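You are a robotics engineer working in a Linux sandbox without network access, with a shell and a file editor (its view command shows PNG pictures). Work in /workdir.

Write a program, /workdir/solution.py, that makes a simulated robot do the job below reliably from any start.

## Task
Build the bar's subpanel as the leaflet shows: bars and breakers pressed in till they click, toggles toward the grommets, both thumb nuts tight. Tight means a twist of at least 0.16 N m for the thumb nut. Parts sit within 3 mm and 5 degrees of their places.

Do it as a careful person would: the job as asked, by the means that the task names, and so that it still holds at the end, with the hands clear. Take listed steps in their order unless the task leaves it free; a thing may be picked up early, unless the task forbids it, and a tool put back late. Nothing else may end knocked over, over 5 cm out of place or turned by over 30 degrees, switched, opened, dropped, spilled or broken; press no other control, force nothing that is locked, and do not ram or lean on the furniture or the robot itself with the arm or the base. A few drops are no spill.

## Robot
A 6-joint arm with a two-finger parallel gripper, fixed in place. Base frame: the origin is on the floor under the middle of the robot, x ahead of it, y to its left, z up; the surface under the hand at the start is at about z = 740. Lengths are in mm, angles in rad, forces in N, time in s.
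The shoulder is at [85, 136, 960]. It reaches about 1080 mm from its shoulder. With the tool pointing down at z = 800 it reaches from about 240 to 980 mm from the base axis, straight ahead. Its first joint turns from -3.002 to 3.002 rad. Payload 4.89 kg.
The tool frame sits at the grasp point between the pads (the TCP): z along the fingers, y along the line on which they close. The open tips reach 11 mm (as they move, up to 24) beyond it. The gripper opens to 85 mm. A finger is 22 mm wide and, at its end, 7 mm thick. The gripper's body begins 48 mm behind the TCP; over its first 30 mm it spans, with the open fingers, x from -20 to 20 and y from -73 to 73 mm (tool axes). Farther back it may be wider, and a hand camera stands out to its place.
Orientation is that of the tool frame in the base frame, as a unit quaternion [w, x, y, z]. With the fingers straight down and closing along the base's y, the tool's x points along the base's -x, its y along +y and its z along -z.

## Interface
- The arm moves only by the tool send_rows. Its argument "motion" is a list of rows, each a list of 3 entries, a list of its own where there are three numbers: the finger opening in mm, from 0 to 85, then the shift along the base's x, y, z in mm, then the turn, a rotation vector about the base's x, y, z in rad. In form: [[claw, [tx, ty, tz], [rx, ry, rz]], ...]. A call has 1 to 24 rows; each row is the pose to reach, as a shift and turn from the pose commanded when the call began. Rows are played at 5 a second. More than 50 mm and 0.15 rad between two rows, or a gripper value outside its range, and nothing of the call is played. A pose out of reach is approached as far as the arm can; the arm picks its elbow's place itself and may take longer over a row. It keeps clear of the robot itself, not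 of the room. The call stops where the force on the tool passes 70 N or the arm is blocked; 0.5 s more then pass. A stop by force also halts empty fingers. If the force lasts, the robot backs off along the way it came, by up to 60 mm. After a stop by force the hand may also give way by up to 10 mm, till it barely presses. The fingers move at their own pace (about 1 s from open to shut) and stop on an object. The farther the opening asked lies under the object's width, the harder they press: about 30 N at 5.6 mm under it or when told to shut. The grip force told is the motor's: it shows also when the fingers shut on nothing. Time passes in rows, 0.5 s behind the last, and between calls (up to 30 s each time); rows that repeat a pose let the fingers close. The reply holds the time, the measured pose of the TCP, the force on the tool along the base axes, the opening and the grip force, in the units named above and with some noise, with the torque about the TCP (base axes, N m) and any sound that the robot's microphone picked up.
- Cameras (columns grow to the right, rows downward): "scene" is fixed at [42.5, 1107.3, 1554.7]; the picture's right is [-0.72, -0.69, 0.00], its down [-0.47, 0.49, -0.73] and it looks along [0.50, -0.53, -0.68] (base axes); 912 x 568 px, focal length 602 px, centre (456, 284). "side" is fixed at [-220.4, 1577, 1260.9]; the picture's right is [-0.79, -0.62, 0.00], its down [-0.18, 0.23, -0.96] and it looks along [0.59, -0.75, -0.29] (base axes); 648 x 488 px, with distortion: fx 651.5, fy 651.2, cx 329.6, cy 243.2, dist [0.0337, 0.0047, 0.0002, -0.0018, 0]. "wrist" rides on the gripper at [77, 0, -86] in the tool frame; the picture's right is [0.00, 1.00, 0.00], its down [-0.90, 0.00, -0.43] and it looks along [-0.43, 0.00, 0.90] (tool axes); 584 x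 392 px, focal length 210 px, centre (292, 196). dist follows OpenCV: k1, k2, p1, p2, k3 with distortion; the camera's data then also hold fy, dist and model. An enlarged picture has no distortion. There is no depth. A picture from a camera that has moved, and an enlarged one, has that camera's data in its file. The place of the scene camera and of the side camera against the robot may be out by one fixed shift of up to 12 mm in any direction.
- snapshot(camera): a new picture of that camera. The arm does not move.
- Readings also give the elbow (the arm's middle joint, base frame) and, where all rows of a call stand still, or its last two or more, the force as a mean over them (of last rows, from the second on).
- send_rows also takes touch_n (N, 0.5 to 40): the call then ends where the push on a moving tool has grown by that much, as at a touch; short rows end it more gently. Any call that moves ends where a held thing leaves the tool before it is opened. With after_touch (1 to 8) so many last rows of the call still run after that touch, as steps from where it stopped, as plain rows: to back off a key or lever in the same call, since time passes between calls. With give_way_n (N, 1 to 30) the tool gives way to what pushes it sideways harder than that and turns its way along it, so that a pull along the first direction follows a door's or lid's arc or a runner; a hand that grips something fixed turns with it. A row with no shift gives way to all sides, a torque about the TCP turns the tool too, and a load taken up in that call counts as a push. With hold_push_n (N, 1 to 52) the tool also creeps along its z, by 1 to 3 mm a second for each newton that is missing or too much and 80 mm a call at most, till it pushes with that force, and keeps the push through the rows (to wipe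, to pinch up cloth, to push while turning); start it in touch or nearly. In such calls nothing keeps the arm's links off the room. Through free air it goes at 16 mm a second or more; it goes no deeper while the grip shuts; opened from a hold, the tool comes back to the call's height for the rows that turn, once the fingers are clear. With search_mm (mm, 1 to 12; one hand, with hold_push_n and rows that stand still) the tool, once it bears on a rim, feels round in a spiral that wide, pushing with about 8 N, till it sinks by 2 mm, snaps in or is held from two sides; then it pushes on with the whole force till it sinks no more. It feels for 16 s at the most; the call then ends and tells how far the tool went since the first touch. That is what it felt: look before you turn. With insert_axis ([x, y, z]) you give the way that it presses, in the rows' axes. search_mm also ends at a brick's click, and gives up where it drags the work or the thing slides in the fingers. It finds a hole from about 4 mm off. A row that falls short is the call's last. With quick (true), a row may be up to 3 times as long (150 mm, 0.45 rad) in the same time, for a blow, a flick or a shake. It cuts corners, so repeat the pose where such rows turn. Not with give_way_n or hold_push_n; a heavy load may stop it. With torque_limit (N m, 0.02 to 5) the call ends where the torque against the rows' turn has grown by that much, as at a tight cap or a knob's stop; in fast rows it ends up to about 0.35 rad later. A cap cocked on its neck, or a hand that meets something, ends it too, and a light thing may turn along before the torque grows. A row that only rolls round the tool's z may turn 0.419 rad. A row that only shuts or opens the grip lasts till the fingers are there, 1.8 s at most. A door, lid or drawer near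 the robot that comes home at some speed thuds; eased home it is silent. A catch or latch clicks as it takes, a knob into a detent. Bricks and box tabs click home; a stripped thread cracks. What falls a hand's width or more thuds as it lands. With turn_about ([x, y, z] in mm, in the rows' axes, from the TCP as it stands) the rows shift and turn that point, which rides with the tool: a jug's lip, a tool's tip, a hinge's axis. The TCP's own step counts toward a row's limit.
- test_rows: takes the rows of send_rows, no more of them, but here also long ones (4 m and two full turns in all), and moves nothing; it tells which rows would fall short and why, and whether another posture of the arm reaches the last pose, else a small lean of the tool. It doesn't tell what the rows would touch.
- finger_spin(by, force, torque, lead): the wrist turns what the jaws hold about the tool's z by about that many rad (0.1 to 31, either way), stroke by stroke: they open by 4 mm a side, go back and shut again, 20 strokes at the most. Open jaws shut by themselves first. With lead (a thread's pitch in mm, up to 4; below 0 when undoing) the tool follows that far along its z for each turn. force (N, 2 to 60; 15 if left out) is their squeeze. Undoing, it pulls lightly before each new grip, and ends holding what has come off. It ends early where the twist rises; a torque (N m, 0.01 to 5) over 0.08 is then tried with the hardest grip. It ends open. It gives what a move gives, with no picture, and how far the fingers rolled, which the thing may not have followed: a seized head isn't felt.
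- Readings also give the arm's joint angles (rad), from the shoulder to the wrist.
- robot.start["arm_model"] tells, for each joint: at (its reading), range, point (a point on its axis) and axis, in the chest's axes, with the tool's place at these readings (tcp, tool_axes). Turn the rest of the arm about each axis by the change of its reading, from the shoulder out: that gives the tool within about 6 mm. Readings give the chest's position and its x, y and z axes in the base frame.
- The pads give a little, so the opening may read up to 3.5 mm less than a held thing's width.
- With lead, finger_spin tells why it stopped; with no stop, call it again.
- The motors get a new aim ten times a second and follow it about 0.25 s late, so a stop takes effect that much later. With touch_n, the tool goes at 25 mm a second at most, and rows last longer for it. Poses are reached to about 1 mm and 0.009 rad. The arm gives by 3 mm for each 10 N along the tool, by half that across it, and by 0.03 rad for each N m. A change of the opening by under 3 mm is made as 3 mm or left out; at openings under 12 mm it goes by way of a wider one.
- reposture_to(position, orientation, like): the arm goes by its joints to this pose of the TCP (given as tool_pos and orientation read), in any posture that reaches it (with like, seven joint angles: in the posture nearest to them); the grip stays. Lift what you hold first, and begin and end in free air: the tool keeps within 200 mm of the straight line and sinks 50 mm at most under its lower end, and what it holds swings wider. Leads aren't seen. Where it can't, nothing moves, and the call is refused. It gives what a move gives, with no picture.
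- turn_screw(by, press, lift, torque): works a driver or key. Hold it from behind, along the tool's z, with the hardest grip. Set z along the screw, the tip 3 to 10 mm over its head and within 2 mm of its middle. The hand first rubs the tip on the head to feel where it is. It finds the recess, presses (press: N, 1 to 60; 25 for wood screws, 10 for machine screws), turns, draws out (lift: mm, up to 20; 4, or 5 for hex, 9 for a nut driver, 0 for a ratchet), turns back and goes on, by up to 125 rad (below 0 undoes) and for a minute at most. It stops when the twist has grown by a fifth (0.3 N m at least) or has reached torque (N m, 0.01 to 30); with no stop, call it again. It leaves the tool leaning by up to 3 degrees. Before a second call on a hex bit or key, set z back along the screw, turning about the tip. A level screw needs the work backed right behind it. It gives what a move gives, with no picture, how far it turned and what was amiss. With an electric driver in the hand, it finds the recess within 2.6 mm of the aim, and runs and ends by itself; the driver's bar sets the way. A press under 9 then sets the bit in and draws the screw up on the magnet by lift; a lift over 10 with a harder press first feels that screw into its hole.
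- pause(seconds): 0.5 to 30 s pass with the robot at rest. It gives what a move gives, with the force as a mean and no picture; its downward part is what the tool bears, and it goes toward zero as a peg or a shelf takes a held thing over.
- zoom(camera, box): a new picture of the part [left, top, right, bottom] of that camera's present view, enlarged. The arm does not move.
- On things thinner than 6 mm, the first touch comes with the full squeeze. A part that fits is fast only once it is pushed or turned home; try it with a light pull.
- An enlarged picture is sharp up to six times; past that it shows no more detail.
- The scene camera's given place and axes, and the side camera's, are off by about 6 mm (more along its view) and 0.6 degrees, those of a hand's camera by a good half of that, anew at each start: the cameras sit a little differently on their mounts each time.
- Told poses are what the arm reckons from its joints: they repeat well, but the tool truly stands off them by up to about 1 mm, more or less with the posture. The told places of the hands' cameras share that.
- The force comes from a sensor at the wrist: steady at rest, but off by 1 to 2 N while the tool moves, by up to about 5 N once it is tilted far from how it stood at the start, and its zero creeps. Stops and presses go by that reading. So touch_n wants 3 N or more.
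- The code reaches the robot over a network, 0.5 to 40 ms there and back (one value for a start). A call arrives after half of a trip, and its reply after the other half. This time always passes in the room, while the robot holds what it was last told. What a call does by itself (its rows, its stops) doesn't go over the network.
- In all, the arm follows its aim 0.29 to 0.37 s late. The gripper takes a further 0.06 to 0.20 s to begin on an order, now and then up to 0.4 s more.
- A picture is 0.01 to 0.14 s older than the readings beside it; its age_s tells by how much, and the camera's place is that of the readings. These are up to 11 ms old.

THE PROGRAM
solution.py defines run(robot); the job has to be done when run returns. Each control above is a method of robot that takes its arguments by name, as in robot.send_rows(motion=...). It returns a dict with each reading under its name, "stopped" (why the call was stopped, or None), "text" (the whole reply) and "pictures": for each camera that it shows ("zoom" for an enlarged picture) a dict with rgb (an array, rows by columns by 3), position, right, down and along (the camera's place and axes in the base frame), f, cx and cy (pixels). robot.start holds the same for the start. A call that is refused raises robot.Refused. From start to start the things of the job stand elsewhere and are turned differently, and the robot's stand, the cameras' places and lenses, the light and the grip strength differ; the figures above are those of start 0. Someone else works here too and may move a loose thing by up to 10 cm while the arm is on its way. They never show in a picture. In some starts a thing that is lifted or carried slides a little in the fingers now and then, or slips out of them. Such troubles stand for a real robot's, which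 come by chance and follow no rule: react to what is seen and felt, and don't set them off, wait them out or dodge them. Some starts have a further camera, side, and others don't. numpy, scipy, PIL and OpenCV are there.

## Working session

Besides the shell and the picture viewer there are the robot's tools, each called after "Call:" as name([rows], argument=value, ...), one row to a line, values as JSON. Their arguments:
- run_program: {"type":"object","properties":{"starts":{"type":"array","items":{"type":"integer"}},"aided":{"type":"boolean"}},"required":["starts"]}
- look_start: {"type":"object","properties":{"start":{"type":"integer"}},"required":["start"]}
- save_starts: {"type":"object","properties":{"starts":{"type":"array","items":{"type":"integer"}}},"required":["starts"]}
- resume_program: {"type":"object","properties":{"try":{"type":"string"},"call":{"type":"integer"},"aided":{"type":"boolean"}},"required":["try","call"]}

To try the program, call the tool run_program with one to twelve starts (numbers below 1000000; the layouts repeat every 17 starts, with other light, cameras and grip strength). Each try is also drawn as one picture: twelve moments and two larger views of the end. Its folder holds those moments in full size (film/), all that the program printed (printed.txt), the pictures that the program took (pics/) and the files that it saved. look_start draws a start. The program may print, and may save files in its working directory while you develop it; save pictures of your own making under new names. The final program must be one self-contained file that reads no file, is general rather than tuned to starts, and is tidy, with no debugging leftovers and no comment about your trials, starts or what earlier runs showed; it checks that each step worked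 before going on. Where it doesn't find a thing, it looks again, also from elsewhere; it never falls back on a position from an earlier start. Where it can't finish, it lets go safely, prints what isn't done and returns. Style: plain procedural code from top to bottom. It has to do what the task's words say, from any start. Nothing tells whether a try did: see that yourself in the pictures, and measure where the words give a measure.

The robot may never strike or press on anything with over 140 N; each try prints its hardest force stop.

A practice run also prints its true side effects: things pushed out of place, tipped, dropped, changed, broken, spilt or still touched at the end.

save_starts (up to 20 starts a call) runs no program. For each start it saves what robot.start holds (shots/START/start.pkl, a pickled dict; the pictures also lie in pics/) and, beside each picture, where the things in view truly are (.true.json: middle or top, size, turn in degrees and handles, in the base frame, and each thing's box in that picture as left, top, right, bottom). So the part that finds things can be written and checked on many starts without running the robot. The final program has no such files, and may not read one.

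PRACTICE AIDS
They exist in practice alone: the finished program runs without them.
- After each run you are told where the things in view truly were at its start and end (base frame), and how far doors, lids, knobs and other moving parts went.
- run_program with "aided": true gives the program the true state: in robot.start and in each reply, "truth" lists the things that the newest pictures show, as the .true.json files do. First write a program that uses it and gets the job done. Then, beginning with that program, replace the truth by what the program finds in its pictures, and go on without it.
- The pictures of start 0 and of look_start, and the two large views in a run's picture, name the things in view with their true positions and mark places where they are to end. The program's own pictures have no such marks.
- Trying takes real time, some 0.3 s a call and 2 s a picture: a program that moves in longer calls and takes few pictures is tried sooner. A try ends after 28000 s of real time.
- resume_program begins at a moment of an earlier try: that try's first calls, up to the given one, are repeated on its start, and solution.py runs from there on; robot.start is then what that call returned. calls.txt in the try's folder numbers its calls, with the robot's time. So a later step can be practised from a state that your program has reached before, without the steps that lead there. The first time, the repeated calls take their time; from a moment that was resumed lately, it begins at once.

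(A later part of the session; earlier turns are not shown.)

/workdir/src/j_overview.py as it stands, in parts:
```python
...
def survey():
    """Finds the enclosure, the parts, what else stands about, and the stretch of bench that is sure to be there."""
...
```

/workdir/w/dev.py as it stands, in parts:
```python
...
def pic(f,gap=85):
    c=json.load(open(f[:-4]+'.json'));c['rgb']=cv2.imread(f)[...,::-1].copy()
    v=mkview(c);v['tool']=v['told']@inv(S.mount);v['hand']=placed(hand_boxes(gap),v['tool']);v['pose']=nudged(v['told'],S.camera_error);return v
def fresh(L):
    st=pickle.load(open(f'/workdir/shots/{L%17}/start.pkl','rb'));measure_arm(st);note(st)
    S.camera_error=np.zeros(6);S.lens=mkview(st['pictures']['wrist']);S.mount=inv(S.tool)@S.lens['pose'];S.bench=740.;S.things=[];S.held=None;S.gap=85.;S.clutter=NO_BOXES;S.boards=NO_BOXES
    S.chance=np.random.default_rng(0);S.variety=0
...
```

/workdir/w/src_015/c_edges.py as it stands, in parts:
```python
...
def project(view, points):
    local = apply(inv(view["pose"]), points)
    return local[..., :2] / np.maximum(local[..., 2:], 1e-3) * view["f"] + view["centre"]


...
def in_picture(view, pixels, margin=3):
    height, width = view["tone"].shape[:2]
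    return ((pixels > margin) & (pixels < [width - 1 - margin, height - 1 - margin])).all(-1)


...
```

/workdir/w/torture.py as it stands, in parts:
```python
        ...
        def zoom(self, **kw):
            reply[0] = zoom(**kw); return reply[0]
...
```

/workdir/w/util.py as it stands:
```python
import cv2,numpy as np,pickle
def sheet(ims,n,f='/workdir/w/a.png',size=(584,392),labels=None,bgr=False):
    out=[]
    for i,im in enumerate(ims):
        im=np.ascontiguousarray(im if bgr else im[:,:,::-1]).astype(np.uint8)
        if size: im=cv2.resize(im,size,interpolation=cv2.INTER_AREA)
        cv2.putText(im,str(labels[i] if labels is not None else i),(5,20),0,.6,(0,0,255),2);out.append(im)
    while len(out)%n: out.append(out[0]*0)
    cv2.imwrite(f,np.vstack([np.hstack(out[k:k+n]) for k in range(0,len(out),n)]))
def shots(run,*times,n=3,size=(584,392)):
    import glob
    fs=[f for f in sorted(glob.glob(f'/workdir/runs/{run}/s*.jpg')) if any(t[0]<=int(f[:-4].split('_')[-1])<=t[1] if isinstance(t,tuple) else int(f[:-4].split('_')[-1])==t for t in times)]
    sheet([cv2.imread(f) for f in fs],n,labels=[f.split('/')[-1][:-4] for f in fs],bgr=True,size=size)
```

Call:
run_program(starts=[68,71,73,75,78,80,81,84], aided=true)

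```text
start 68: the program crashed; ended at 2682 s after 1130 calls; force stops 0; side effects: none; picture: runs/018_start68/film.png
truly, at the start (base frame, mm): cable grommet middle [437.0, 711.0, 755.0], turned 111.0 degrees; cable grommet middle [481.0, 475.0, 755.0], turned -57.0 degrees; subpanel cover middle [514.0, 906.0, 762.0], turned -3.0 degrees; main breaker middle [634.0, 387.0, 765.0], turned 79.0 degrees; red breaker middle [428.0, 559.0, 752.0], turned 60.0 degrees; blue breaker middle [425.0, 314.0, 752.0], turned -123.0 degrees; yellow breaker middle [526.0, 361.0, 752.0], turned 114.0 degrees; blue breaker middle [414.0, 426.0, 752.0], turned 95.0 degrees; red breaker middle [660.0, 442.0, 752.0], turned -99.0 degrees; neutral bar middle [533.0, 493.0, 746.0], turned 106.0 degrees; ground bar middle [529.0, 781.0, 746.0], turned 153.0 degrees; thumb nut middle [487.0, 716.0, 751.0], turned 40.0 degrees; thumb nut middle [748.0, 407.0, 751.0], turned -96.0 degrees; black plug middle [470.0, 167.0, 746.0], turned -90.0 degrees; yellow plug middle [505.0, 87.0, 746.0], turned -90.0 degrees
truly, at the end (base frame, mm): cable grommet middle [437.0, 711.0, 755.0], turned 111.0 degrees; cable grommet middle [471.0, 638.0, 748.0], turned 160.0 degrees; subpanel cover middle [514.0, 906.0, 762.0], turned -3.0 degrees; main breaker middle [615.0, 689.0, 786.0], turned -90.0 degrees; red breaker middle [615.0, 650.0, 786.0], turned -90.0 degrees; blue breaker middle [575.0, 536.0, 803.0], turned -68.0 degrees; yellow breaker middle [618.0, 602.0, 796.0], turned 159.0 degrees; blue breaker middle [436.0, 470.0, 774.0], turned -20.0 degrees; red breaker middle [612.0, 568.0, 772.0], turned -21.0 degrees; neutral bar middle [639.0, 727.0, 778.0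], turned -90.0 degrees; ground bar middle [675.0, 575.0, 783.0], turned 90.0 degrees; thumb nut middle [487.0, 716.0, 751.0], turned 40.0 degrees; thumb nut middle [748.0, 407.0, 751.0], turned -96.0 degrees; subpanel leaflet middle [827.0, 658.0, 873.0], turned -89.0 degrees; cover rest middle [514.0, 906.0, 746.0], turned -93.0 degrees
Traceback (most recent call last):
  File "solution.py", line 2191, in run
    do_step(name, place)
    ~~~~~~~^^^^^^^^^^^^^
  File "solution.py", line 2351, in do_step
    _do_step(name, place)
    ~~~~~~~~^^^^^^^^^^^^^
  File "solution.py", line 2156, in do_step
    if sits_in(thing, place):
       ~~~~~~~^^^^^^^^^^^^^^
  File "solution.py", line 1869, in sits_in
    beside, above, turned = misfit(thing, place)
                            ~~~~~~^^^^^^^^^^^^^^
  File "solution.py", line 1863, in misfit
    T, alike = inv(S.box["pose"]) @ thing["pose"], KINDS[thing["kind"]]["alike"]
               ~~~~~~~~~~~~~~~~~~~^~~~~~~~~~~~~~~
ValueError: matmul: Input operand 1 does not have enough dimensions (has 0, gufunc core with signature (n?,k),(k,m?)->(n?,m?) requires 1)

start 71: the program ran to its end; ended at 5472 s after 1926 calls; force stops 0; side effects: none; picture: runs/018_start71/film.png
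truly, at the start (base frame, mm): cable grommet middle [594.0, -623.0, 755.0], turned 27.0 degrees; cable grommet middle [424.0, -512.0, 755.0], turned -25.0 degrees; subpanel cover middle [927.0, -404.0, 762.0], turned 84.0 degrees; main breaker middle [267.0, -335.0, 765.0], turned -169.0 degrees; red breaker middle [345.0, -414.0, 752.0], turned 47.0 degrees; blue breaker middle [468.0, -585.0, 752.0], turned -164.0 degrees; yellow breaker middle [316.0, -582.0, 752.0], turned 39.0 degrees; blue breaker middle [470.0, -367.0, 752.0], turned -159.0 degrees; red breaker middle [273.0, -475.0, 752.0], turned -144.0 degrees; neutral bar middle [766.0, -375.0, 746.0], turned 157.0 degrees; ground bar middle [693.0, -383.0, 746.0], turned -161.0 degrees; thumb nut middle [377.0, -302.0, 751.0], turned -90.0 degrees; thumb nut middle [478.0, -501.0, 752.0], turned -35.0 degrees; black plug middle [167.0, -370.0, 746.0], turned -180.0 degrees; yellow plug middle [87.0, -405.0, 746.0], turned -180.0 degrees; green plug middle [177.0, -602.0, 746.0], turned 180.0 degrees
truly, at the end (base frame, mm): cable grommet middle [637.0, -359.0, 755.0], turned 180.0 degrees; cable grommet middle [424.0, -512.0, 755.0], turned -25.0 degrees; subpanel cover middle [931.0, -404.0, 762.0], turned 82.0 degrees; main breaker middle [689.0, -515.0, 786.0], turned 180.0 degrees; red breaker middle [594.0, -520.0, 773.0], turned -87.0 degrees; blue breaker middle [325.0, -341.0, 752.0], turned -43.0 degrees; yellow breaker middle [325.0, -479.0, 752.0], turned 127.0 degrees; blue breaker middle [601.0, -471.0, 780.0], turned 93.0 degrees; red breaker middle [650.0, -515.0, 786.0], turned 180.0 degrees; neutral bar middle [675.0, -575.0, 783.0], turned 0.0 degrees; ground bar middle [551.0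, -558.0, 767.0], turned -178.0 degrees; thumb nut middle [381.0, -302.0, 750.0], turned -20.0 degrees; thumb nut middle [478.0, -501.0, 752.0], turned -35.0 degrees
The subpanel is built.

start 73: the program ran to its end; ended at 285 s after 232 calls; force stops 0; side effects: none; picture: runs/018_start73/film.png
truly, at the start (base frame, mm): cable grommet middle [824.0, -303.0, 755.0], turned 27.0 degrees; cable grommet middle [629.0, -351.0, 755.0], turned 98.0 degrees; subpanel cover middle [974.0, -453.0, 762.0], turned 104.0 degrees; main breaker middle [461.0, -430.0, 765.0], turned 25.0 degrees; red breaker middle [359.0, -343.0, 752.0], turned -107.0 degrees; blue breaker middle [567.0, -586.0, 752.0], turned -153.0 degrees; yellow breaker middle [421.0, -671.0, 752.0], turned 143.0 degrees; blue breaker middle [719.0, -331.0, 774.0], turned 14.0 degrees; red breaker middle [437.0, -539.0, 774.0], turned -163.0 degrees; neutral bar middle [557.0, -411.0, 746.0], turned 76.0 degrees; ground bar middle [664.0, -397.0, 746.0], turned 172.0 degrees; thumb nut middle [785.0, -406.0, 751.0], turned -119.0 degrees; thumb nut middle [612.0, -305.0, 751.0], turned 177.0 degrees
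truly, at the end (base frame, mm): cable grommet middle [824.0, -303.0, 755.0], turned 27.0 degrees; cable grommet middle [629.0, -351.0, 755.0], turned 98.0 degrees; subpanel cover middle [974.0, -453.0, 762.0], turned 104.0 degrees; main breaker middle [461.0, -430.0, 765.0], turned 25.0 degrees; red breaker middle [359.0, -343.0, 752.0], turned -107.0 degrees; blue breaker middle [567.0, -586.0, 752.0], turned -153.0 degrees; yellow breaker middle [421.0, -671.0, 752.0], turned 143.0 degrees; blue breaker middle [719.0, -331.0, 774.0], turned 14.0 degrees; red breaker middle [437.0, -539.0, 774.0], turned -163.0 degrees; neutral bar middle [557.0, -411.0, 746.0], turned 76.0 degrees; ground bar middle [664.0, -397.0, 746.0], turned 172.0 degrees; thumb nut middle [785.0, -406.0, 751.0], turned -119.0 degrees; thumb nut middle [612.0, -305.0, 751.0], turned 177.0 degrees
Stopped: not all parts were found
Not done: bar, bar, main breaker, red breaker, blue breaker, yellow breaker, blue breaker, red breaker, grommet, grommet, cover, thumb nut, thumb nut

start 75: the program ran to its end; ended at 5882 s after 2300 calls; force stops 0; side effects: sp breaker3 on the floor; picture: runs/018_start75/film.png
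truly, at the start (base frame, mm): cable grommet middle [425.0, 423.0, 755.0], turned -141.0 degrees; cable grommet middle [336.0, 408.0, 755.0], turned 25.0 degrees; subpanel cover middle [392.0, 864.0, 762.0], turned 176.0 degrees; main breaker middle [504.0, 275.0, 765.0], turned 38.0 degrees; red breaker middle [625.0, 482.0, 774.0], turned -4.0 degrees; blue breaker middle [378.0, 203.0, 752.0], turned 96.0 degrees; yellow breaker middle [535.0, 409.0, 774.0], turned 95.0 degrees; blue breaker middle [314.0, 617.0, 752.0], turned -21.0 degrees; red breaker middle [321.0, 316.0, 752.0], turned -88.0 degrees; neutral bar middle [409.0, 633.0, 746.0], turned 36.0 degrees; ground bar middle [367.0, 508.0, 746.0], turned 131.0 degrees; thumb nut middle [611.0, 333.0, 751.0], turned -171.0 degrees; thumb nut middle [409.0, 363.0, 751.0], turned 54.0 degrees; subpanel leaflet middle [749.0, 575.0, 873.0], turned -90.0 degrees; black plug middle [370.0, 117.0, 746.0], turned -90.0 degrees
truly, at the end (base frame, mm): cable grommet middle [459.0, 485.0, 759.0], turned 84.0 degrees; cable grommet middle [437.0, 625.0, 781.0], turned 89.0 degrees; subpanel cover middle [515.0, 574.0, 806.0], turned -90.0 degrees; main breaker middle [515.0, 638.0, 786.0], turned -90.0 degrees; red breaker middle [515.0, 499.0, 786.0], turned -90.0 degrees; blue breaker middle [515.0, 575.0, 786.0], turned -90.0 degrees; yellow breaker middle [515.0, 550.0, 786.0], turned -90.0 degrees; blue breaker middle [159.0, 505.0, 12.0], turned -57.0 degrees; red breaker middle [515.0, 600.0, 786.0], turned -90.0 degrees; neutral bar middle [575.0, 625.0, 783.0], turned -90.0 degrees; ground bar middle [575.0, 525.0, 783.0], turned 90.0 degrees; thumb nut middle [515.0, 473.0, 815.0], turned -41.0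 degrees; thumb nut middle [515.0, 677.0, 815.0], turned 125.0 degrees; subpanel leaflet middle [749.0, 575.0, 873.0], turned -90.0 degrees; green plug middle [602.0, 127.0, 746.0], turned -90.0 degrees; black plug middle [370.0, 117.0, 746.0], turned -90.0 degrees
The subpanel is built.

start 78: the program crashed; ended at 5332 s after 2071 calls; force stops 0; side effects: none; picture: runs/018_start78/film.png
truly, at the start (base frame, mm): cable grommet middle [834.0, -558.0, 755.0], turned -52.0 degrees; cable grommet middle [608.0, -321.0, 755.0], turned -164.0 degrees; subpanel cover middle [952.0, -470.0, 762.0], turned -86.0 degrees; main breaker middle [523.0, -362.0, 765.0], turned -38.0 degrees; red breaker middle [535.0, -466.0, 774.0], turned -3.0 degrees; blue breaker middle [355.0, -455.0, 752.0], turned 25.0 degrees; yellow breaker middle [463.0, -555.0, 752.0], turned -109.0 degrees; blue breaker middle [400.0, -726.0, 752.0], turned -81.0 degrees; red breaker middle [328.0, -340.0, 752.0], turned 146.0 degrees; neutral bar middle [420.0, -389.0, 746.0], turned -84.0 degrees; ground bar middle [635.0, -403.0, 746.0], turned -42.0 degrees; thumb nut middle [783.0, -308.0, 751.0], turned -73.0 degrees; thumb nut middle [751.0, -394.0, 751.0], turned 176.0 degrees
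truly, at the end (base frame, mm): cable grommet middle [375.0, -528.0, 755.0], turned -140.0 degrees; cable grommet middle [758.0, -413.0, 748.0], turned -41.0 degrees; subpanel cover middle [779.0, -555.0, 808.0], turned 101.0 degrees; main breaker middle [738.0, -515.0, 786.0], turned -180.0 degrees; red breaker middle [658.0, -455.0, 788.0], turned -90.0 degrees; blue breaker middle [636.0, -534.0, 776.0], turned -90.0 degrees; yellow breaker middle [401.0, -448.0, 774.0], turned -21.0 degrees; blue breaker middle [646.0, -542.0, 802.0], turned 90.0 degrees; red breaker middle [700.0, -515.0, 786.0], turned -180.0 degrees; neutral bar middle [716.0, -413.0, 767.0], turned -141.0 degrees; ground bar middle [625.0, -575.0, 783.0], turned -180.0 degrees; thumb nut middle [783.0, -308.0, 751.0], turned -73.0 degrees; thumb nut middle [751.0, -378.0, 751.0], turned 98.0 degrees; subpanel leaflet middle [700.0, -751.0, 873.0], turned -178.0 degrees; cover rest middle [952.0, -470.0, 746.0], turned -176.0 degrees
Traceback (most recent call last):
  File "solution.py", line 2191, in run
    do_step(name, place)
    ~~~~~~~^^^^^^^^^^^^^
  File "solution.py", line 2351, in do_step
    _do_step(name, place)
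    ~~~~~~~~^^^^^^^^^^^^^
  File "solution.py", line 2156, in do_step
    if sits_in(thing, place):
       ~~~~~~~^^^^^^^^^^^^^^
  File "solution.py", line 1869, in sits_in
    beside, above, turned = misfit(thing, place)
                            ~~~~~~^^^^^^^^^^^^^^
  File "solution.py", line 1863, in misfit
    T, alike = inv(S.box["pose"]) @ thing["pose"], KINDS[thing["kind"]]["alike"]
               ~~~~~~~~~~~~~~~~~~~^~~~~~~~~~~~~~~
ValueError: matmul: Input operand 1 does not have enough dimensions (has 0, gufunc core with signature (n?,k),(k,m?)->(n?,m?) requires 1)

start 80: the program ran to its end; ended at 4833 s after 2016 calls; force stops 0; side effects: none; picture: runs/018_start80/film.png
truly, at the start (base frame, mm): cable grommet middle [701.0, -398.0, 755.0], turned 46.0 degrees; cable grommet middle [710.0, -237.0, 755.0], turned -158.0 degrees; subpanel cover middle [419.0, -556.0, 762.0], turned 127.0 degrees; main breaker middle [805.0, -335.0, 765.0], turned -104.0 degrees; red breaker middle [927.0, -142.0, 752.0], turned 162.0 degrees; blue breaker middle [641.0, -175.0, 752.0], turned -105.0 degrees; yellow breaker middle [788.0, -29.0, 752.0], turned -12.0 degrees; blue breaker middle [786.0, -178.0, 752.0], turned 120.0 degrees; red breaker middle [688.0, -107.0, 752.0], turned -136.0 degrees; neutral bar middle [864.0, -229.0, 746.0], turned 67.0 degrees; ground bar middle [750.0, -381.0, 746.0], turned 120.0 degrees; thumb nut middle [710.0, -474.0, 751.0], turned -107.0 degrees; thumb nut middle [435.0, -383.0, 751.0], turned -11.0 degrees; subpanel leaflet middle [408.0, -160.0, 873.0], turned 45.0 degrees
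truly, at the end (base frame, mm): cable grommet middle [663.0, -345.0, 781.0], turned -135.0 degrees; cable grommet middle [593.0, -416.0, 781.0], turned -135.0 degrees; subpanel cover middle [573.0, -326.0, 806.0], turned -135.0 degrees; main breaker middle [528.0, -370.0, 786.0], turned 45.0 degrees; red breaker middle [555.0, -343.0, 786.0], turned 45.0 degrees; blue breaker middle [609.0, -289.0, 786.0], turned 45.0 degrees; yellow breaker middle [591.0, -307.0, 786.0], turned 45.0 degrees; blue breaker middle [573.0, -325.0, 786.0], turned 45.0 degrees; red breaker middle [627.0, -271.0, 786.0], turned 45.0 degrees; neutral bar middle [495.0, -318.0, 783.0], turned -135.0 degrees; ground bar middle [566.0, -247.0, 783.0], turned -135.0 degrees; thumb nut middle [501.0, -397.0, 815.0], turned -79.0 degrees; thumb nut middle [645.0, -253.0, 821.0], turned -120.0 degrees; subpanel leaflet middle [408.0, -160.0, 873.0], turned 45.0 degrees
The subpanel is built.

start 81: the program ran to its end; ended at 4109 s after 1731 calls; force stops 0; side effects: sp grommet1 on the floor; sp cover on the floor; picture: runs/018_start81/film.png
truly, at the start (base frame, mm): cable grommet middle [619.0, 775.0, 755.0], turned -17.0 degrees; cable grommet middle [428.0, 479.0, 755.0], turned 98.0 degrees; subpanel cover middle [604.0, 893.0, 762.0], turned 5.0 degrees; main breaker middle [448.0, 554.0, 765.0], turned -165.0 degrees; red breaker middle [464.0, 341.0, 752.0], turned -61.0 degrees; blue breaker middle [728.0, 275.0, 752.0], turned 116.0 degrees; yellow breaker middle [482.0, 259.0, 752.0], turned -74.0 degrees; blue breaker middle [421.0, 411.0, 752.0], turned 126.0 degrees; red breaker middle [682.0, 399.0, 752.0], turned 116.0 degrees; neutral bar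 middle [481.0, 691.0, 746.0], turned 48.0 degrees; ground bar middle [484.0, 746.0, 746.0], turned -6.0 degrees; thumb nut middle [547.0, 466.0, 751.0], turned 152.0 degrees; thumb nut middle [574.0, 365.0, 751.0], turned -172.0 degrees; black plug middle [470.0, 167.0, 746.0], turned -90.0 degrees; yellow plug middle [505.0, 87.0, 746.0], turned -90.0 degrees; green plug middle [702.0, 177.0, 746.0], turned -90.0 degrees
truly, at the end (base frame, mm): cable grommet middle [537.0, 675.0, 781.0], turned 90.0 degrees; cable grommet middle [88.0, 739.0, 8.0], turned -162.0 degrees; subpanel cover middle [597.0, 1102.0, 10.0], turned 159.0 degrees; main breaker middle [615.0, 689.0, 786.0], turned -90.0 degrees; red breaker middle [615.0, 549.0, 786.0], turned -90.0 degrees; blue breaker middle [615.0, 574.0, 786.0], turned -90.0 degrees; yellow breaker middle [615.0, 600.0, 786.0], turned -90.0 degrees; blue breaker middle [455.0, 570.0, 774.0], turned 109.0 degrees; red breaker middle [700.0, 375.0, 752.0], turned -160.0 degrees; neutral bar middle [675.0, 675.0, 783.0], turned -90.0 degrees; ground bar middle [675.0, 575.0, 783.0], turned -90.0 degrees; thumb nut middle [615.0, 523.0, 815.0], turned -135.0 degrees; thumb nut middle [615.0, 727.0, 815.0], turned -142.0 degrees; subpanel leaflet middle [845.0, 589.0, 873.0], turned -91.0 degrees; green plug middle [702.0, 177.0, 746.0], turned -90.0 degrees; cover rest middle [590.0, 899.0, 746.0], turned -80.0 degrees
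The subpanel is built.

start 84: the program ran to its end; ended at 1492 s after 821 calls; force stops 0; side effects: none; picture: runs/018_start84/film.png
truly, at the start (base frame, mm): cable grommet middle [524.0, -383.0, 755.0], turned 58.0 degrees; cable grommet middle [657.0, -413.0, 755.0], turned -27.0 degrees; subpanel cover middle [879.0, -614.0, 762.0], turned -84.0 degrees; main breaker middle [484.0, -460.0, 765.0], turned -55.0 degrees; red breaker middle [265.0, -487.0, 752.0], turned 14.0 degrees; blue breaker middle [342.0, -758.0, 752.0], turned 77.0 degrees; yellow breaker middle [376.0, -525.0, 752.0], turned -27.0 degrees; blue breaker middle [245.0, -706.0, 752.0], turned -151.0 degrees; red breaker middle [386.0, -649.0, 752.0], turned -142.0 degrees; neutral bar middle [611.0, -484.0, 746.0], turned -8.0 degrees; ground bar middle [694.0, -508.0, 746.0], turned 36.0 degrees; thumb nut middle [917.0, -447.0, 751.0], turned 122.0 degrees; thumb nut middle [260.0, -595.0, 750.0], turned -73.0 degrees; black plug middle [167.0, -470.0, 746.0], turned -180.0 degrees; yellow plug middle [87.0, -505.0, 746.0], turned -180.0 degrees; green plug middle [177.0, -702.0, 746.0], turned 180.0 degrees
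truly, at the end (base frame, mm): cable grommet middle [524.0, -383.0, 755.0], turned 58.0 degrees; cable grommet middle [657.0, -413.0, 755.0], turned -27.0 degrees; subpanel cover middle [879.0, -614.0, 762.0], turned -84.0 degrees; main breaker middle [678.0, -591.0, 782.0], turned 90.0 degrees; red breaker middle [457.0, -652.0, 752.0], turned 140.0 degrees; blue breaker middle [342.0, -758.0, 752.0], turned 77.0 degrees; yellow breaker middle [376.0, -525.0, 752.0], turned -27.0 degrees; blue breaker middle [245.0, -706.0, 752.0], turned -151.0 degrees; red breaker middle [571.0, -593.0, 773.0], turned -90.0 degrees; neutral bar middle [675.0, -675.0, 783.0], turned -180.0 degrees; ground bar middle [575.0, -675.0, 783.0], turned -180.0 degrees; thumb nut middle [917.0, -447.0, 751.0], turned 122.0 degrees; thumb nut middle [260.0, -595.0, 750.0], turned -73.0 degrees
The subpanel is built.
```

```bash
cd /workdir; cat runs/018_start73/log.txt | cut -c1-160; ls runs/018_start73 runs/018_start73/pics | head -30 | tr '\n' ' '; grep -h LEANT runs/018*/log.txt | head; for s in 68 71 75 78 80 81 84; do echo $s $(ls runs/018_start$s/case*.pkl | wc -l) $(grep -c DROP runs/018_start$s/log.txt) $(grep FAILED runs/018_start$s/log.txt | cut -c1-70 | tr '\n' ';'); done
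```

```text
9s enclosure 0.61
90s found red breaker (0.74 0.65)
90s found blue breaker (0.74 0.63)
90s found yellow breaker (0.62)
113s closer grommet 0.48 0.66
116s closer grommet 0.47 0.66
116s found grommet (0.66 0.66)
116s found cover ()
116s found main breaker (0.69)
133s closer thumb nut 0.56 0.59
136s closer thumb nut 0.53 0.66
139s closer thumb nut 0.37 0.37
143s closer thumb nut 0.34 0.29
143s found thumb nut (0.59 0.66 0.37 0.29)
150s closer bar 0.55 0.73
153s closer bar 0.42 0.46
156s closer bar 0.39 0.41
158s closer bar 0.33 0.35
158s found bar (0.73 0.46 0.41 0.35)
200s found cover ()
264s found cover ()
285s END 0 MB 708 cpu 94.39
runs/018_start73: calls.txt film film.png log.txt pics printed.txt solution.py  runs/018_start73/pics: 000_scene.json 000_scene.png 000_side.json 000_side.png 000_wrist.json 000_wrist.png 003_zoom.json 003_zoom.png 006_zoom.json 006_zoom.png 007_zoom.json 007_zoom.png 010_zoom.json 010_zoom.png 012_zoom.json 012_zoom.png 018_zoom.json 018_zoom.png 021_zoom.json 021_zoom.png 68 18 7 402s FAILED bar the bar is not where it was;2007s FAILED blue breaker the blue breaker met something over its plac;2384s FAILED yellow breaker the red breaker is not where it was;2666s FAILED blue breaker not found;
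71 24 5 1234s FAILED bar the fingers met something beside the bar;2955s FAILED blue breaker the blue breaker met something over its plac;5038s FAILED yellow breaker the yellow breaker did not get to its plac;5281s FAILED blue breaker the arm did not get where it was sent;5301s FAILED red breaker the blue breaker slipped out of the fingers;5332s FAILED grommet the blue breaker slipped out of the fingers;5364s FAILED grommet the blue breaker slipped out of the fingers;5401s FAILED cover the blue breaker slipped out of the fingers;5428s FAILED thumb nut the blue breaker slipped out of the fingers;5452s FAILED thumb nut the blue breaker slipped out of the fingers;
75 33 11 4686s FAILED grommet there is no room to take the grommet;
78 41 11 700s FAILED bar the bar is not where it was;2656s FAILED blue breaker the blue breaker met something over its plac;3425s FAILED yellow breaker the yellow breaker met something over its ;3757s FAILED blue breaker the blue breaker is not where it was;3993s FAILED red breaker not found;4540s FAILED grommet the fingers met something beside the grommet;5146s FAILED grommet the grommet met something over its place;5317s FAILED cover not found;
80 21 12 4816s FAILED thumb nut not found;
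81 18 12 1838s FAILED red breaker not found;2276s FAILED blue breaker the blue breaker met something over its plac;3339s FAILED cover list index out of range;
84 5 4 1030s FAILED main breaker not found;1213s FAILED red breaker the arm did not get where it was sent;1234s FAILED blue breaker the red breaker slipped out of the fingers;1267s FAILED yellow breaker the red breaker slipped out of the fingers;1300s FAILED blue breaker the red breaker slipped out of the fingers;1333s FAILED red breaker the red breaker slipped out of the fingers;1367s FAILED grommet the red breaker slipped out of the fingers;1400s FAILED grommet the red breaker slipped out of the fingers;1428s FAILED cover the red breaker slipped out of the fingers;1451s FAILED thumb nut the red breaker slipped out of the fingers;1473s FAILED thumb nut the red breaker slipped out of the fingers;
```

```bash
cd /workdir/w && export OMP_NUM_THREADS=1
cat > t22.py <<'E'
from dev import *
fresh(73)
fs=sorted(glob.glob('/workdir/runs/018_start73/pics/*zoom.png'))
V=[pic(f) for f in fs[:70]]
c=np.array([974,-453,755.])
sel=[(k,v) for k,v in enumerate(V) if in_picture(v,project(v,c),30)]
print([(k,round(v['f'])) for k,v in sel])
sheet([v['rgb'] for k,v in sel[:9]],3,labels=[k for k,v in sel[:9]],size=(500,336))
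E
python3 t22.py
```

```text
[(0, 268), (1, 268), (6, 665), (7, 585), (8, 210), (9, 210), (10, 210), (11, 496), (12, 210), (13, 210), (14, 210), (16, 210), (17, 210), (18, 210), (20, 210), (21, 210), (22, 210), (24, 210), (25, 210), (26, 210), (29, 210), (30, 210), (32, 210), (33, 210), (34, 210), (35, 494), (36, 210), (37, 210), (38, 210), (39, 586), (40, 210), (41, 210), (42, 210), (44, 210), (45, 210), (46, 210), (56, 1250), (60, 210), (62, 210), (63, 210), (64, 210), (66, 210), (67, 210), (68, 210)]
peak MB 332 cpu 1
```

View /workdir/w/a.png

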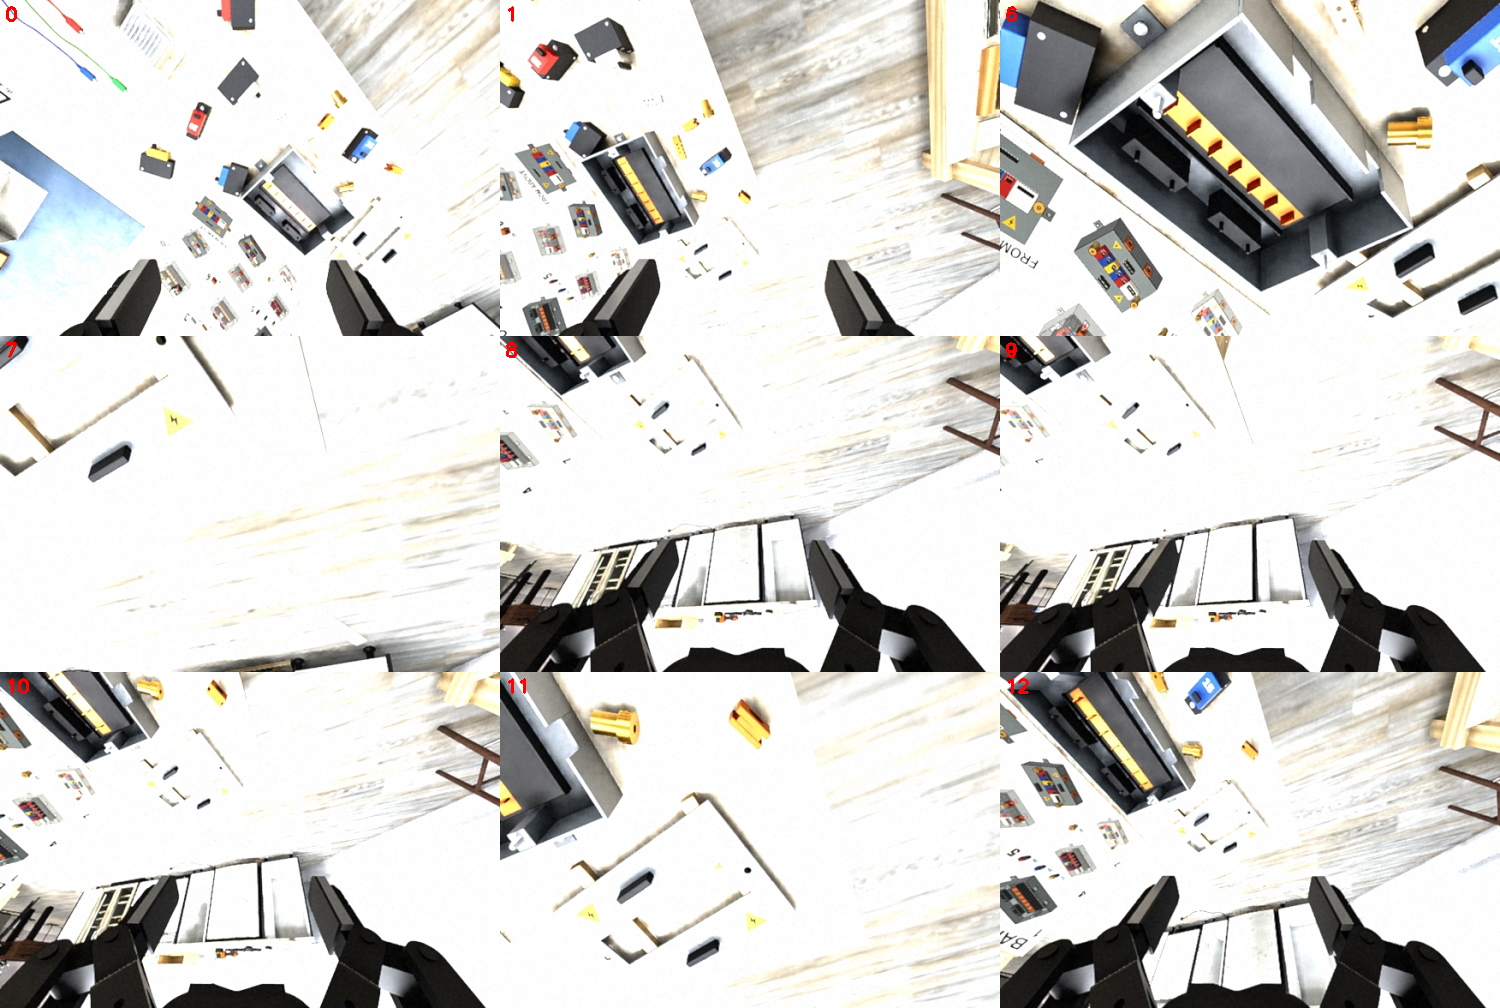

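```bash
cd /workdir/w && export OMP_NUM_THREADS=1 && cat > t23.py <<'E'
import glob,cv2,numpy as np,re,sys
seen={}
for f in sorted(glob.glob('/workdir/runs/*/pics/000_wrist.png'))+glob.glob('/workdir/shots/*/pics/000_wrist.png'):
    s=int(re.findall(r'(\d+)/pics',f)[0])
    if '017_' in f: continue
    im=cv2.imread(f)[:260];g=im.min(2)
    seen[s]=(round(float((g>=248).mean()),2),int(np.percentile(g,85)))
print(' '.join(f'{s}:{a}/{b}' for s,(a,b) in sorted(seen.items(),key=lambda x:(-x[1][0],-x[1][1]))))
E
python3 t23.py
```

```text
73:0.3/254 23:0.14/246 5:0.12/244 52:0.12/243 11:0.1/235 46:0.09/235 78:0.09/224 18:0.07/238 32:0.07/237 29:0.05/204 21:0.04/224 17:0.02/235 81:0.02/230 75:0.02/229 68:0.02/204 39:0.01/227 60:0.01/222 3:0.01/218 38:0.01/204 9:0.01/202 13:0.01/174 25:0.0/229 7:0.0/222 4:0.0/222 53:0.0/221 27:0.0/220 16:0.0/220 20:0.0/218 57:0.0/217 22:0.0/216 26:0.0/216 71:0.0/214 14:0.0/212 0:0.0/211 24:0.0/211 59:0.0/211 84:0.0/211 31:0.0/206 15:0.0/204 19:0.0/204 30:0.0/203 80:0.0/202 28:0.0/199 10:0.0/199 36:0.0/196 6:0.0/188 2:0.0/187 43:0.0/186 33:0.0/184 34:0.0/184 48:0.0/183 62:0.0/183 66:0.0/183 8:0.0/183 12:0.0/180 1:0.0/180 49:0.0/179 55:0.0/177
```

Call:
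save_starts(starts=[1000,1001,1002,1003,1004,1005,1006,1007,1008,1009,1010,1011,1012,1013,1014,1015,1016,1017,1018,1019])

```text
shots/1000: start.pkl, pics/000_scene.true.json, pics/000_wrist.true.json, pics/000_side.true.json
shots/1001: start.pkl, pics/000_scene.true.json, pics/000_wrist.true.json, pics/000_side.true.json
shots/1002: start.pkl, pics/000_scene.true.json, pics/000_wrist.true.json, pics/000_side.true.json
shots/1003: start.pkl, pics/000_scene.true.json, pics/000_wrist.true.json, pics/000_side.true.json
shots/1004: start.pkl, pics/000_scene.true.json, pics/000_wrist.true.json, pics/000_side.true.json
shots/1005: start.pkl, pics/000_scene.true.json, pics/000_wrist.true.json, pics/000_side.true.json
shots/1006: start.pkl, pics/000_scene.true.json, pics/000_wrist.true.json, pics/000_side.true.json
shots/1007: start.pkl, pics/000_scene.true.json, pics/000_wrist.true.json, pics/000_side.true.json
shots/1008: start.pkl, pics/000_scene.true.json, pics/000_wrist.true.json, pics/000_side.true.json
shots/1009: start.pkl, pics/000_scene.true.json, pics/000_wrist.true.json, pics/000_side.true.json
shots/1010: start.pkl, pics/000_scene.true.json, pics/000_wrist.true.json, pics/000_side.true.json
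shots/1011: start.pkl, pics/000_scene.true.json, pics/000_wrist.true.json, pics/000_side.true.json
shots/1012: start.pkl, pics/000_scene.true.json, pics/000_wrist.true.json, pics/000_side.true.json
shots/1013: start.pkl, pics/000_scene.true.json, pics/000_wrist.true.json, pics/000_side.true.json
shots/1014: start.pkl, pics/000_scene.true.json, pics/000_wrist.true.json, pics/000_side.true.json
shots/1015: start.pkl, pics/000_scene.true.json, pics/000_wrist.true.json, pics/000_side.true.json
shots/1016: start.pkl, pics/000_scene.true.json, pics/000_wrist.true.json, pics/000_side.true.json
shots/1017: start.pkl, pics/000_scene.true.json, pics/000_wrist.true.json, pics/000_side.true.json
shots/1018: start.pkl, pics/000_scene.true.json, pics/000_wrist.true.json, pics/000_side.true.json
shots/1019: start.pkl, pics/000_scene.true.json, pics/000_wrist.true.json, pics/000_side.true.json
```

Call:
save_starts(starts=[1020,1021,1022,1023,1024,1025,1026,1027,1028,1029,1030,1031,1032,1033,1034,1035,1036,1037,1038,1039])

```text
shots/1020: start.pkl, pics/000_scene.true.json, pics/000_wrist.true.json, pics/000_side.true.json
shots/1021: start.pkl, pics/000_scene.true.json, pics/000_wrist.true.json, pics/000_side.true.json
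shots/1022: start.pkl, pics/000_scene.true.json, pics/000_wrist.true.json, pics/000_side.true.json
shots/1023: start.pkl, pics/000_scene.true.json, pics/000_wrist.true.json, pics/000_side.true.json
shots/1024: start.pkl, pics/000_scene.true.json, pics/000_wrist.true.json, pics/000_side.true.json
shots/1025: start.pkl, pics/000_scene.true.json, pics/000_wrist.true.json, pics/000_side.true.json
shots/1026: start.pkl, pics/000_scene.true.json, pics/000_wrist.true.json, pics/000_side.true.json
shots/1027: start.pkl, pics/000_scene.true.json, pics/000_wrist.true.json, pics/000_side.true.json
shots/1028: start.pkl, pics/000_scene.true.json, pics/000_wrist.true.json, pics/000_side.true.json
shots/1029: start.pkl, pics/000_scene.true.json, pics/000_wrist.true.json, pics/000_side.true.json
shots/1030: start.pkl, pics/000_scene.true.json, pics/000_wrist.true.json, pics/000_side.true.json
shots/1031: start.pkl, pics/000_scene.true.json, pics/000_wrist.true.json, pics/000_side.true.json
shots/1032: start.pkl, pics/000_scene.true.json, pics/000_wrist.true.json, pics/000_side.true.json
shots/1033: start.pkl, pics/000_scene.true.json, pics/000_wrist.true.json, pics/000_side.true.json
shots/1034: start.pkl, pics/000_scene.true.json, pics/000_wrist.true.json, pics/000_side.true.json
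shots/1035: start.pkl, pics/000_scene.true.json, pics/000_wrist.true.json, pics/000_side.true.json
shots/1036: start.pkl, pics/000_scene.true.json, pics/000_wrist.true.json, pics/000_side.true.json
shots/1037: start.pkl, pics/000_scene.true.json, pics/000_wrist.true.json, pics/000_side.true.json
shots/1038: start.pkl, pics/000_scene.true.json, pics/000_wrist.true.json, pics/000_side.true.json
shots/1039: start.pkl, pics/000_scene.true.json, pics/000_wrist.true.json, pics/000_side.true.json
```

```bash
cd /workdir/w && export OMP_NUM_THREADS=1 && python3 t23.py | tr ' ' '\n' | grep -E '^10[0-9][0-9]' | tr '\n' ' '; python3 - <<'E'
from util import *
import glob
fs=['/workdir/runs/018_start73/pics/000_wrist.png']+[f'/workdir/shots/{s}/pics/000_wrist.png' for s in range(1000,1040)]
ims=[cv2.imread(f) for f in fs];o=np.argsort([-(im[:260].min(2)>=248).mean()-np.percentile(im[:260].min(2),85)/1e4 for im in ims])
o=list(o[:6])+list(o[-2:])
sheet([ims[k] for k in o],4,bgr=True,size=(400,268),labels=[fs[k].split('/')[3] for k in o])
E
```

```text
1027:0.16/248 1002:0.15/247 1037:0.12/245 1023:0.09/240 1007:0.09/236 1008:0.09/228 1038:0.07/236 1011:0.07/213 1000:0.04/219 1010:0.03/173 1031:0.02/231 1009:0.01/231 1018:0.01/228 1036:0.01/222 1015:0.01/219 1033:0.01/163 1017:0.0/225 1001:0.0/222 1020:0.0/220 1003:0.0/219 1012:0.0/218 1039:0.0/217 1013:0.0/215 1019:0.0/214 1016:0.0/213 1014:0.0/212 1029:0.0/211 1006:0.0/210 1035:0.0/206 1032:0.0/205 1025:0.0/205 1021:0.0/198 1004:0.0/195 1028:0.0/194 1026:0.0/183 1022:0.0/179 1034:0.0/177 1030:0.0/175 1024:0.0/170 1005:0.0/162 
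```

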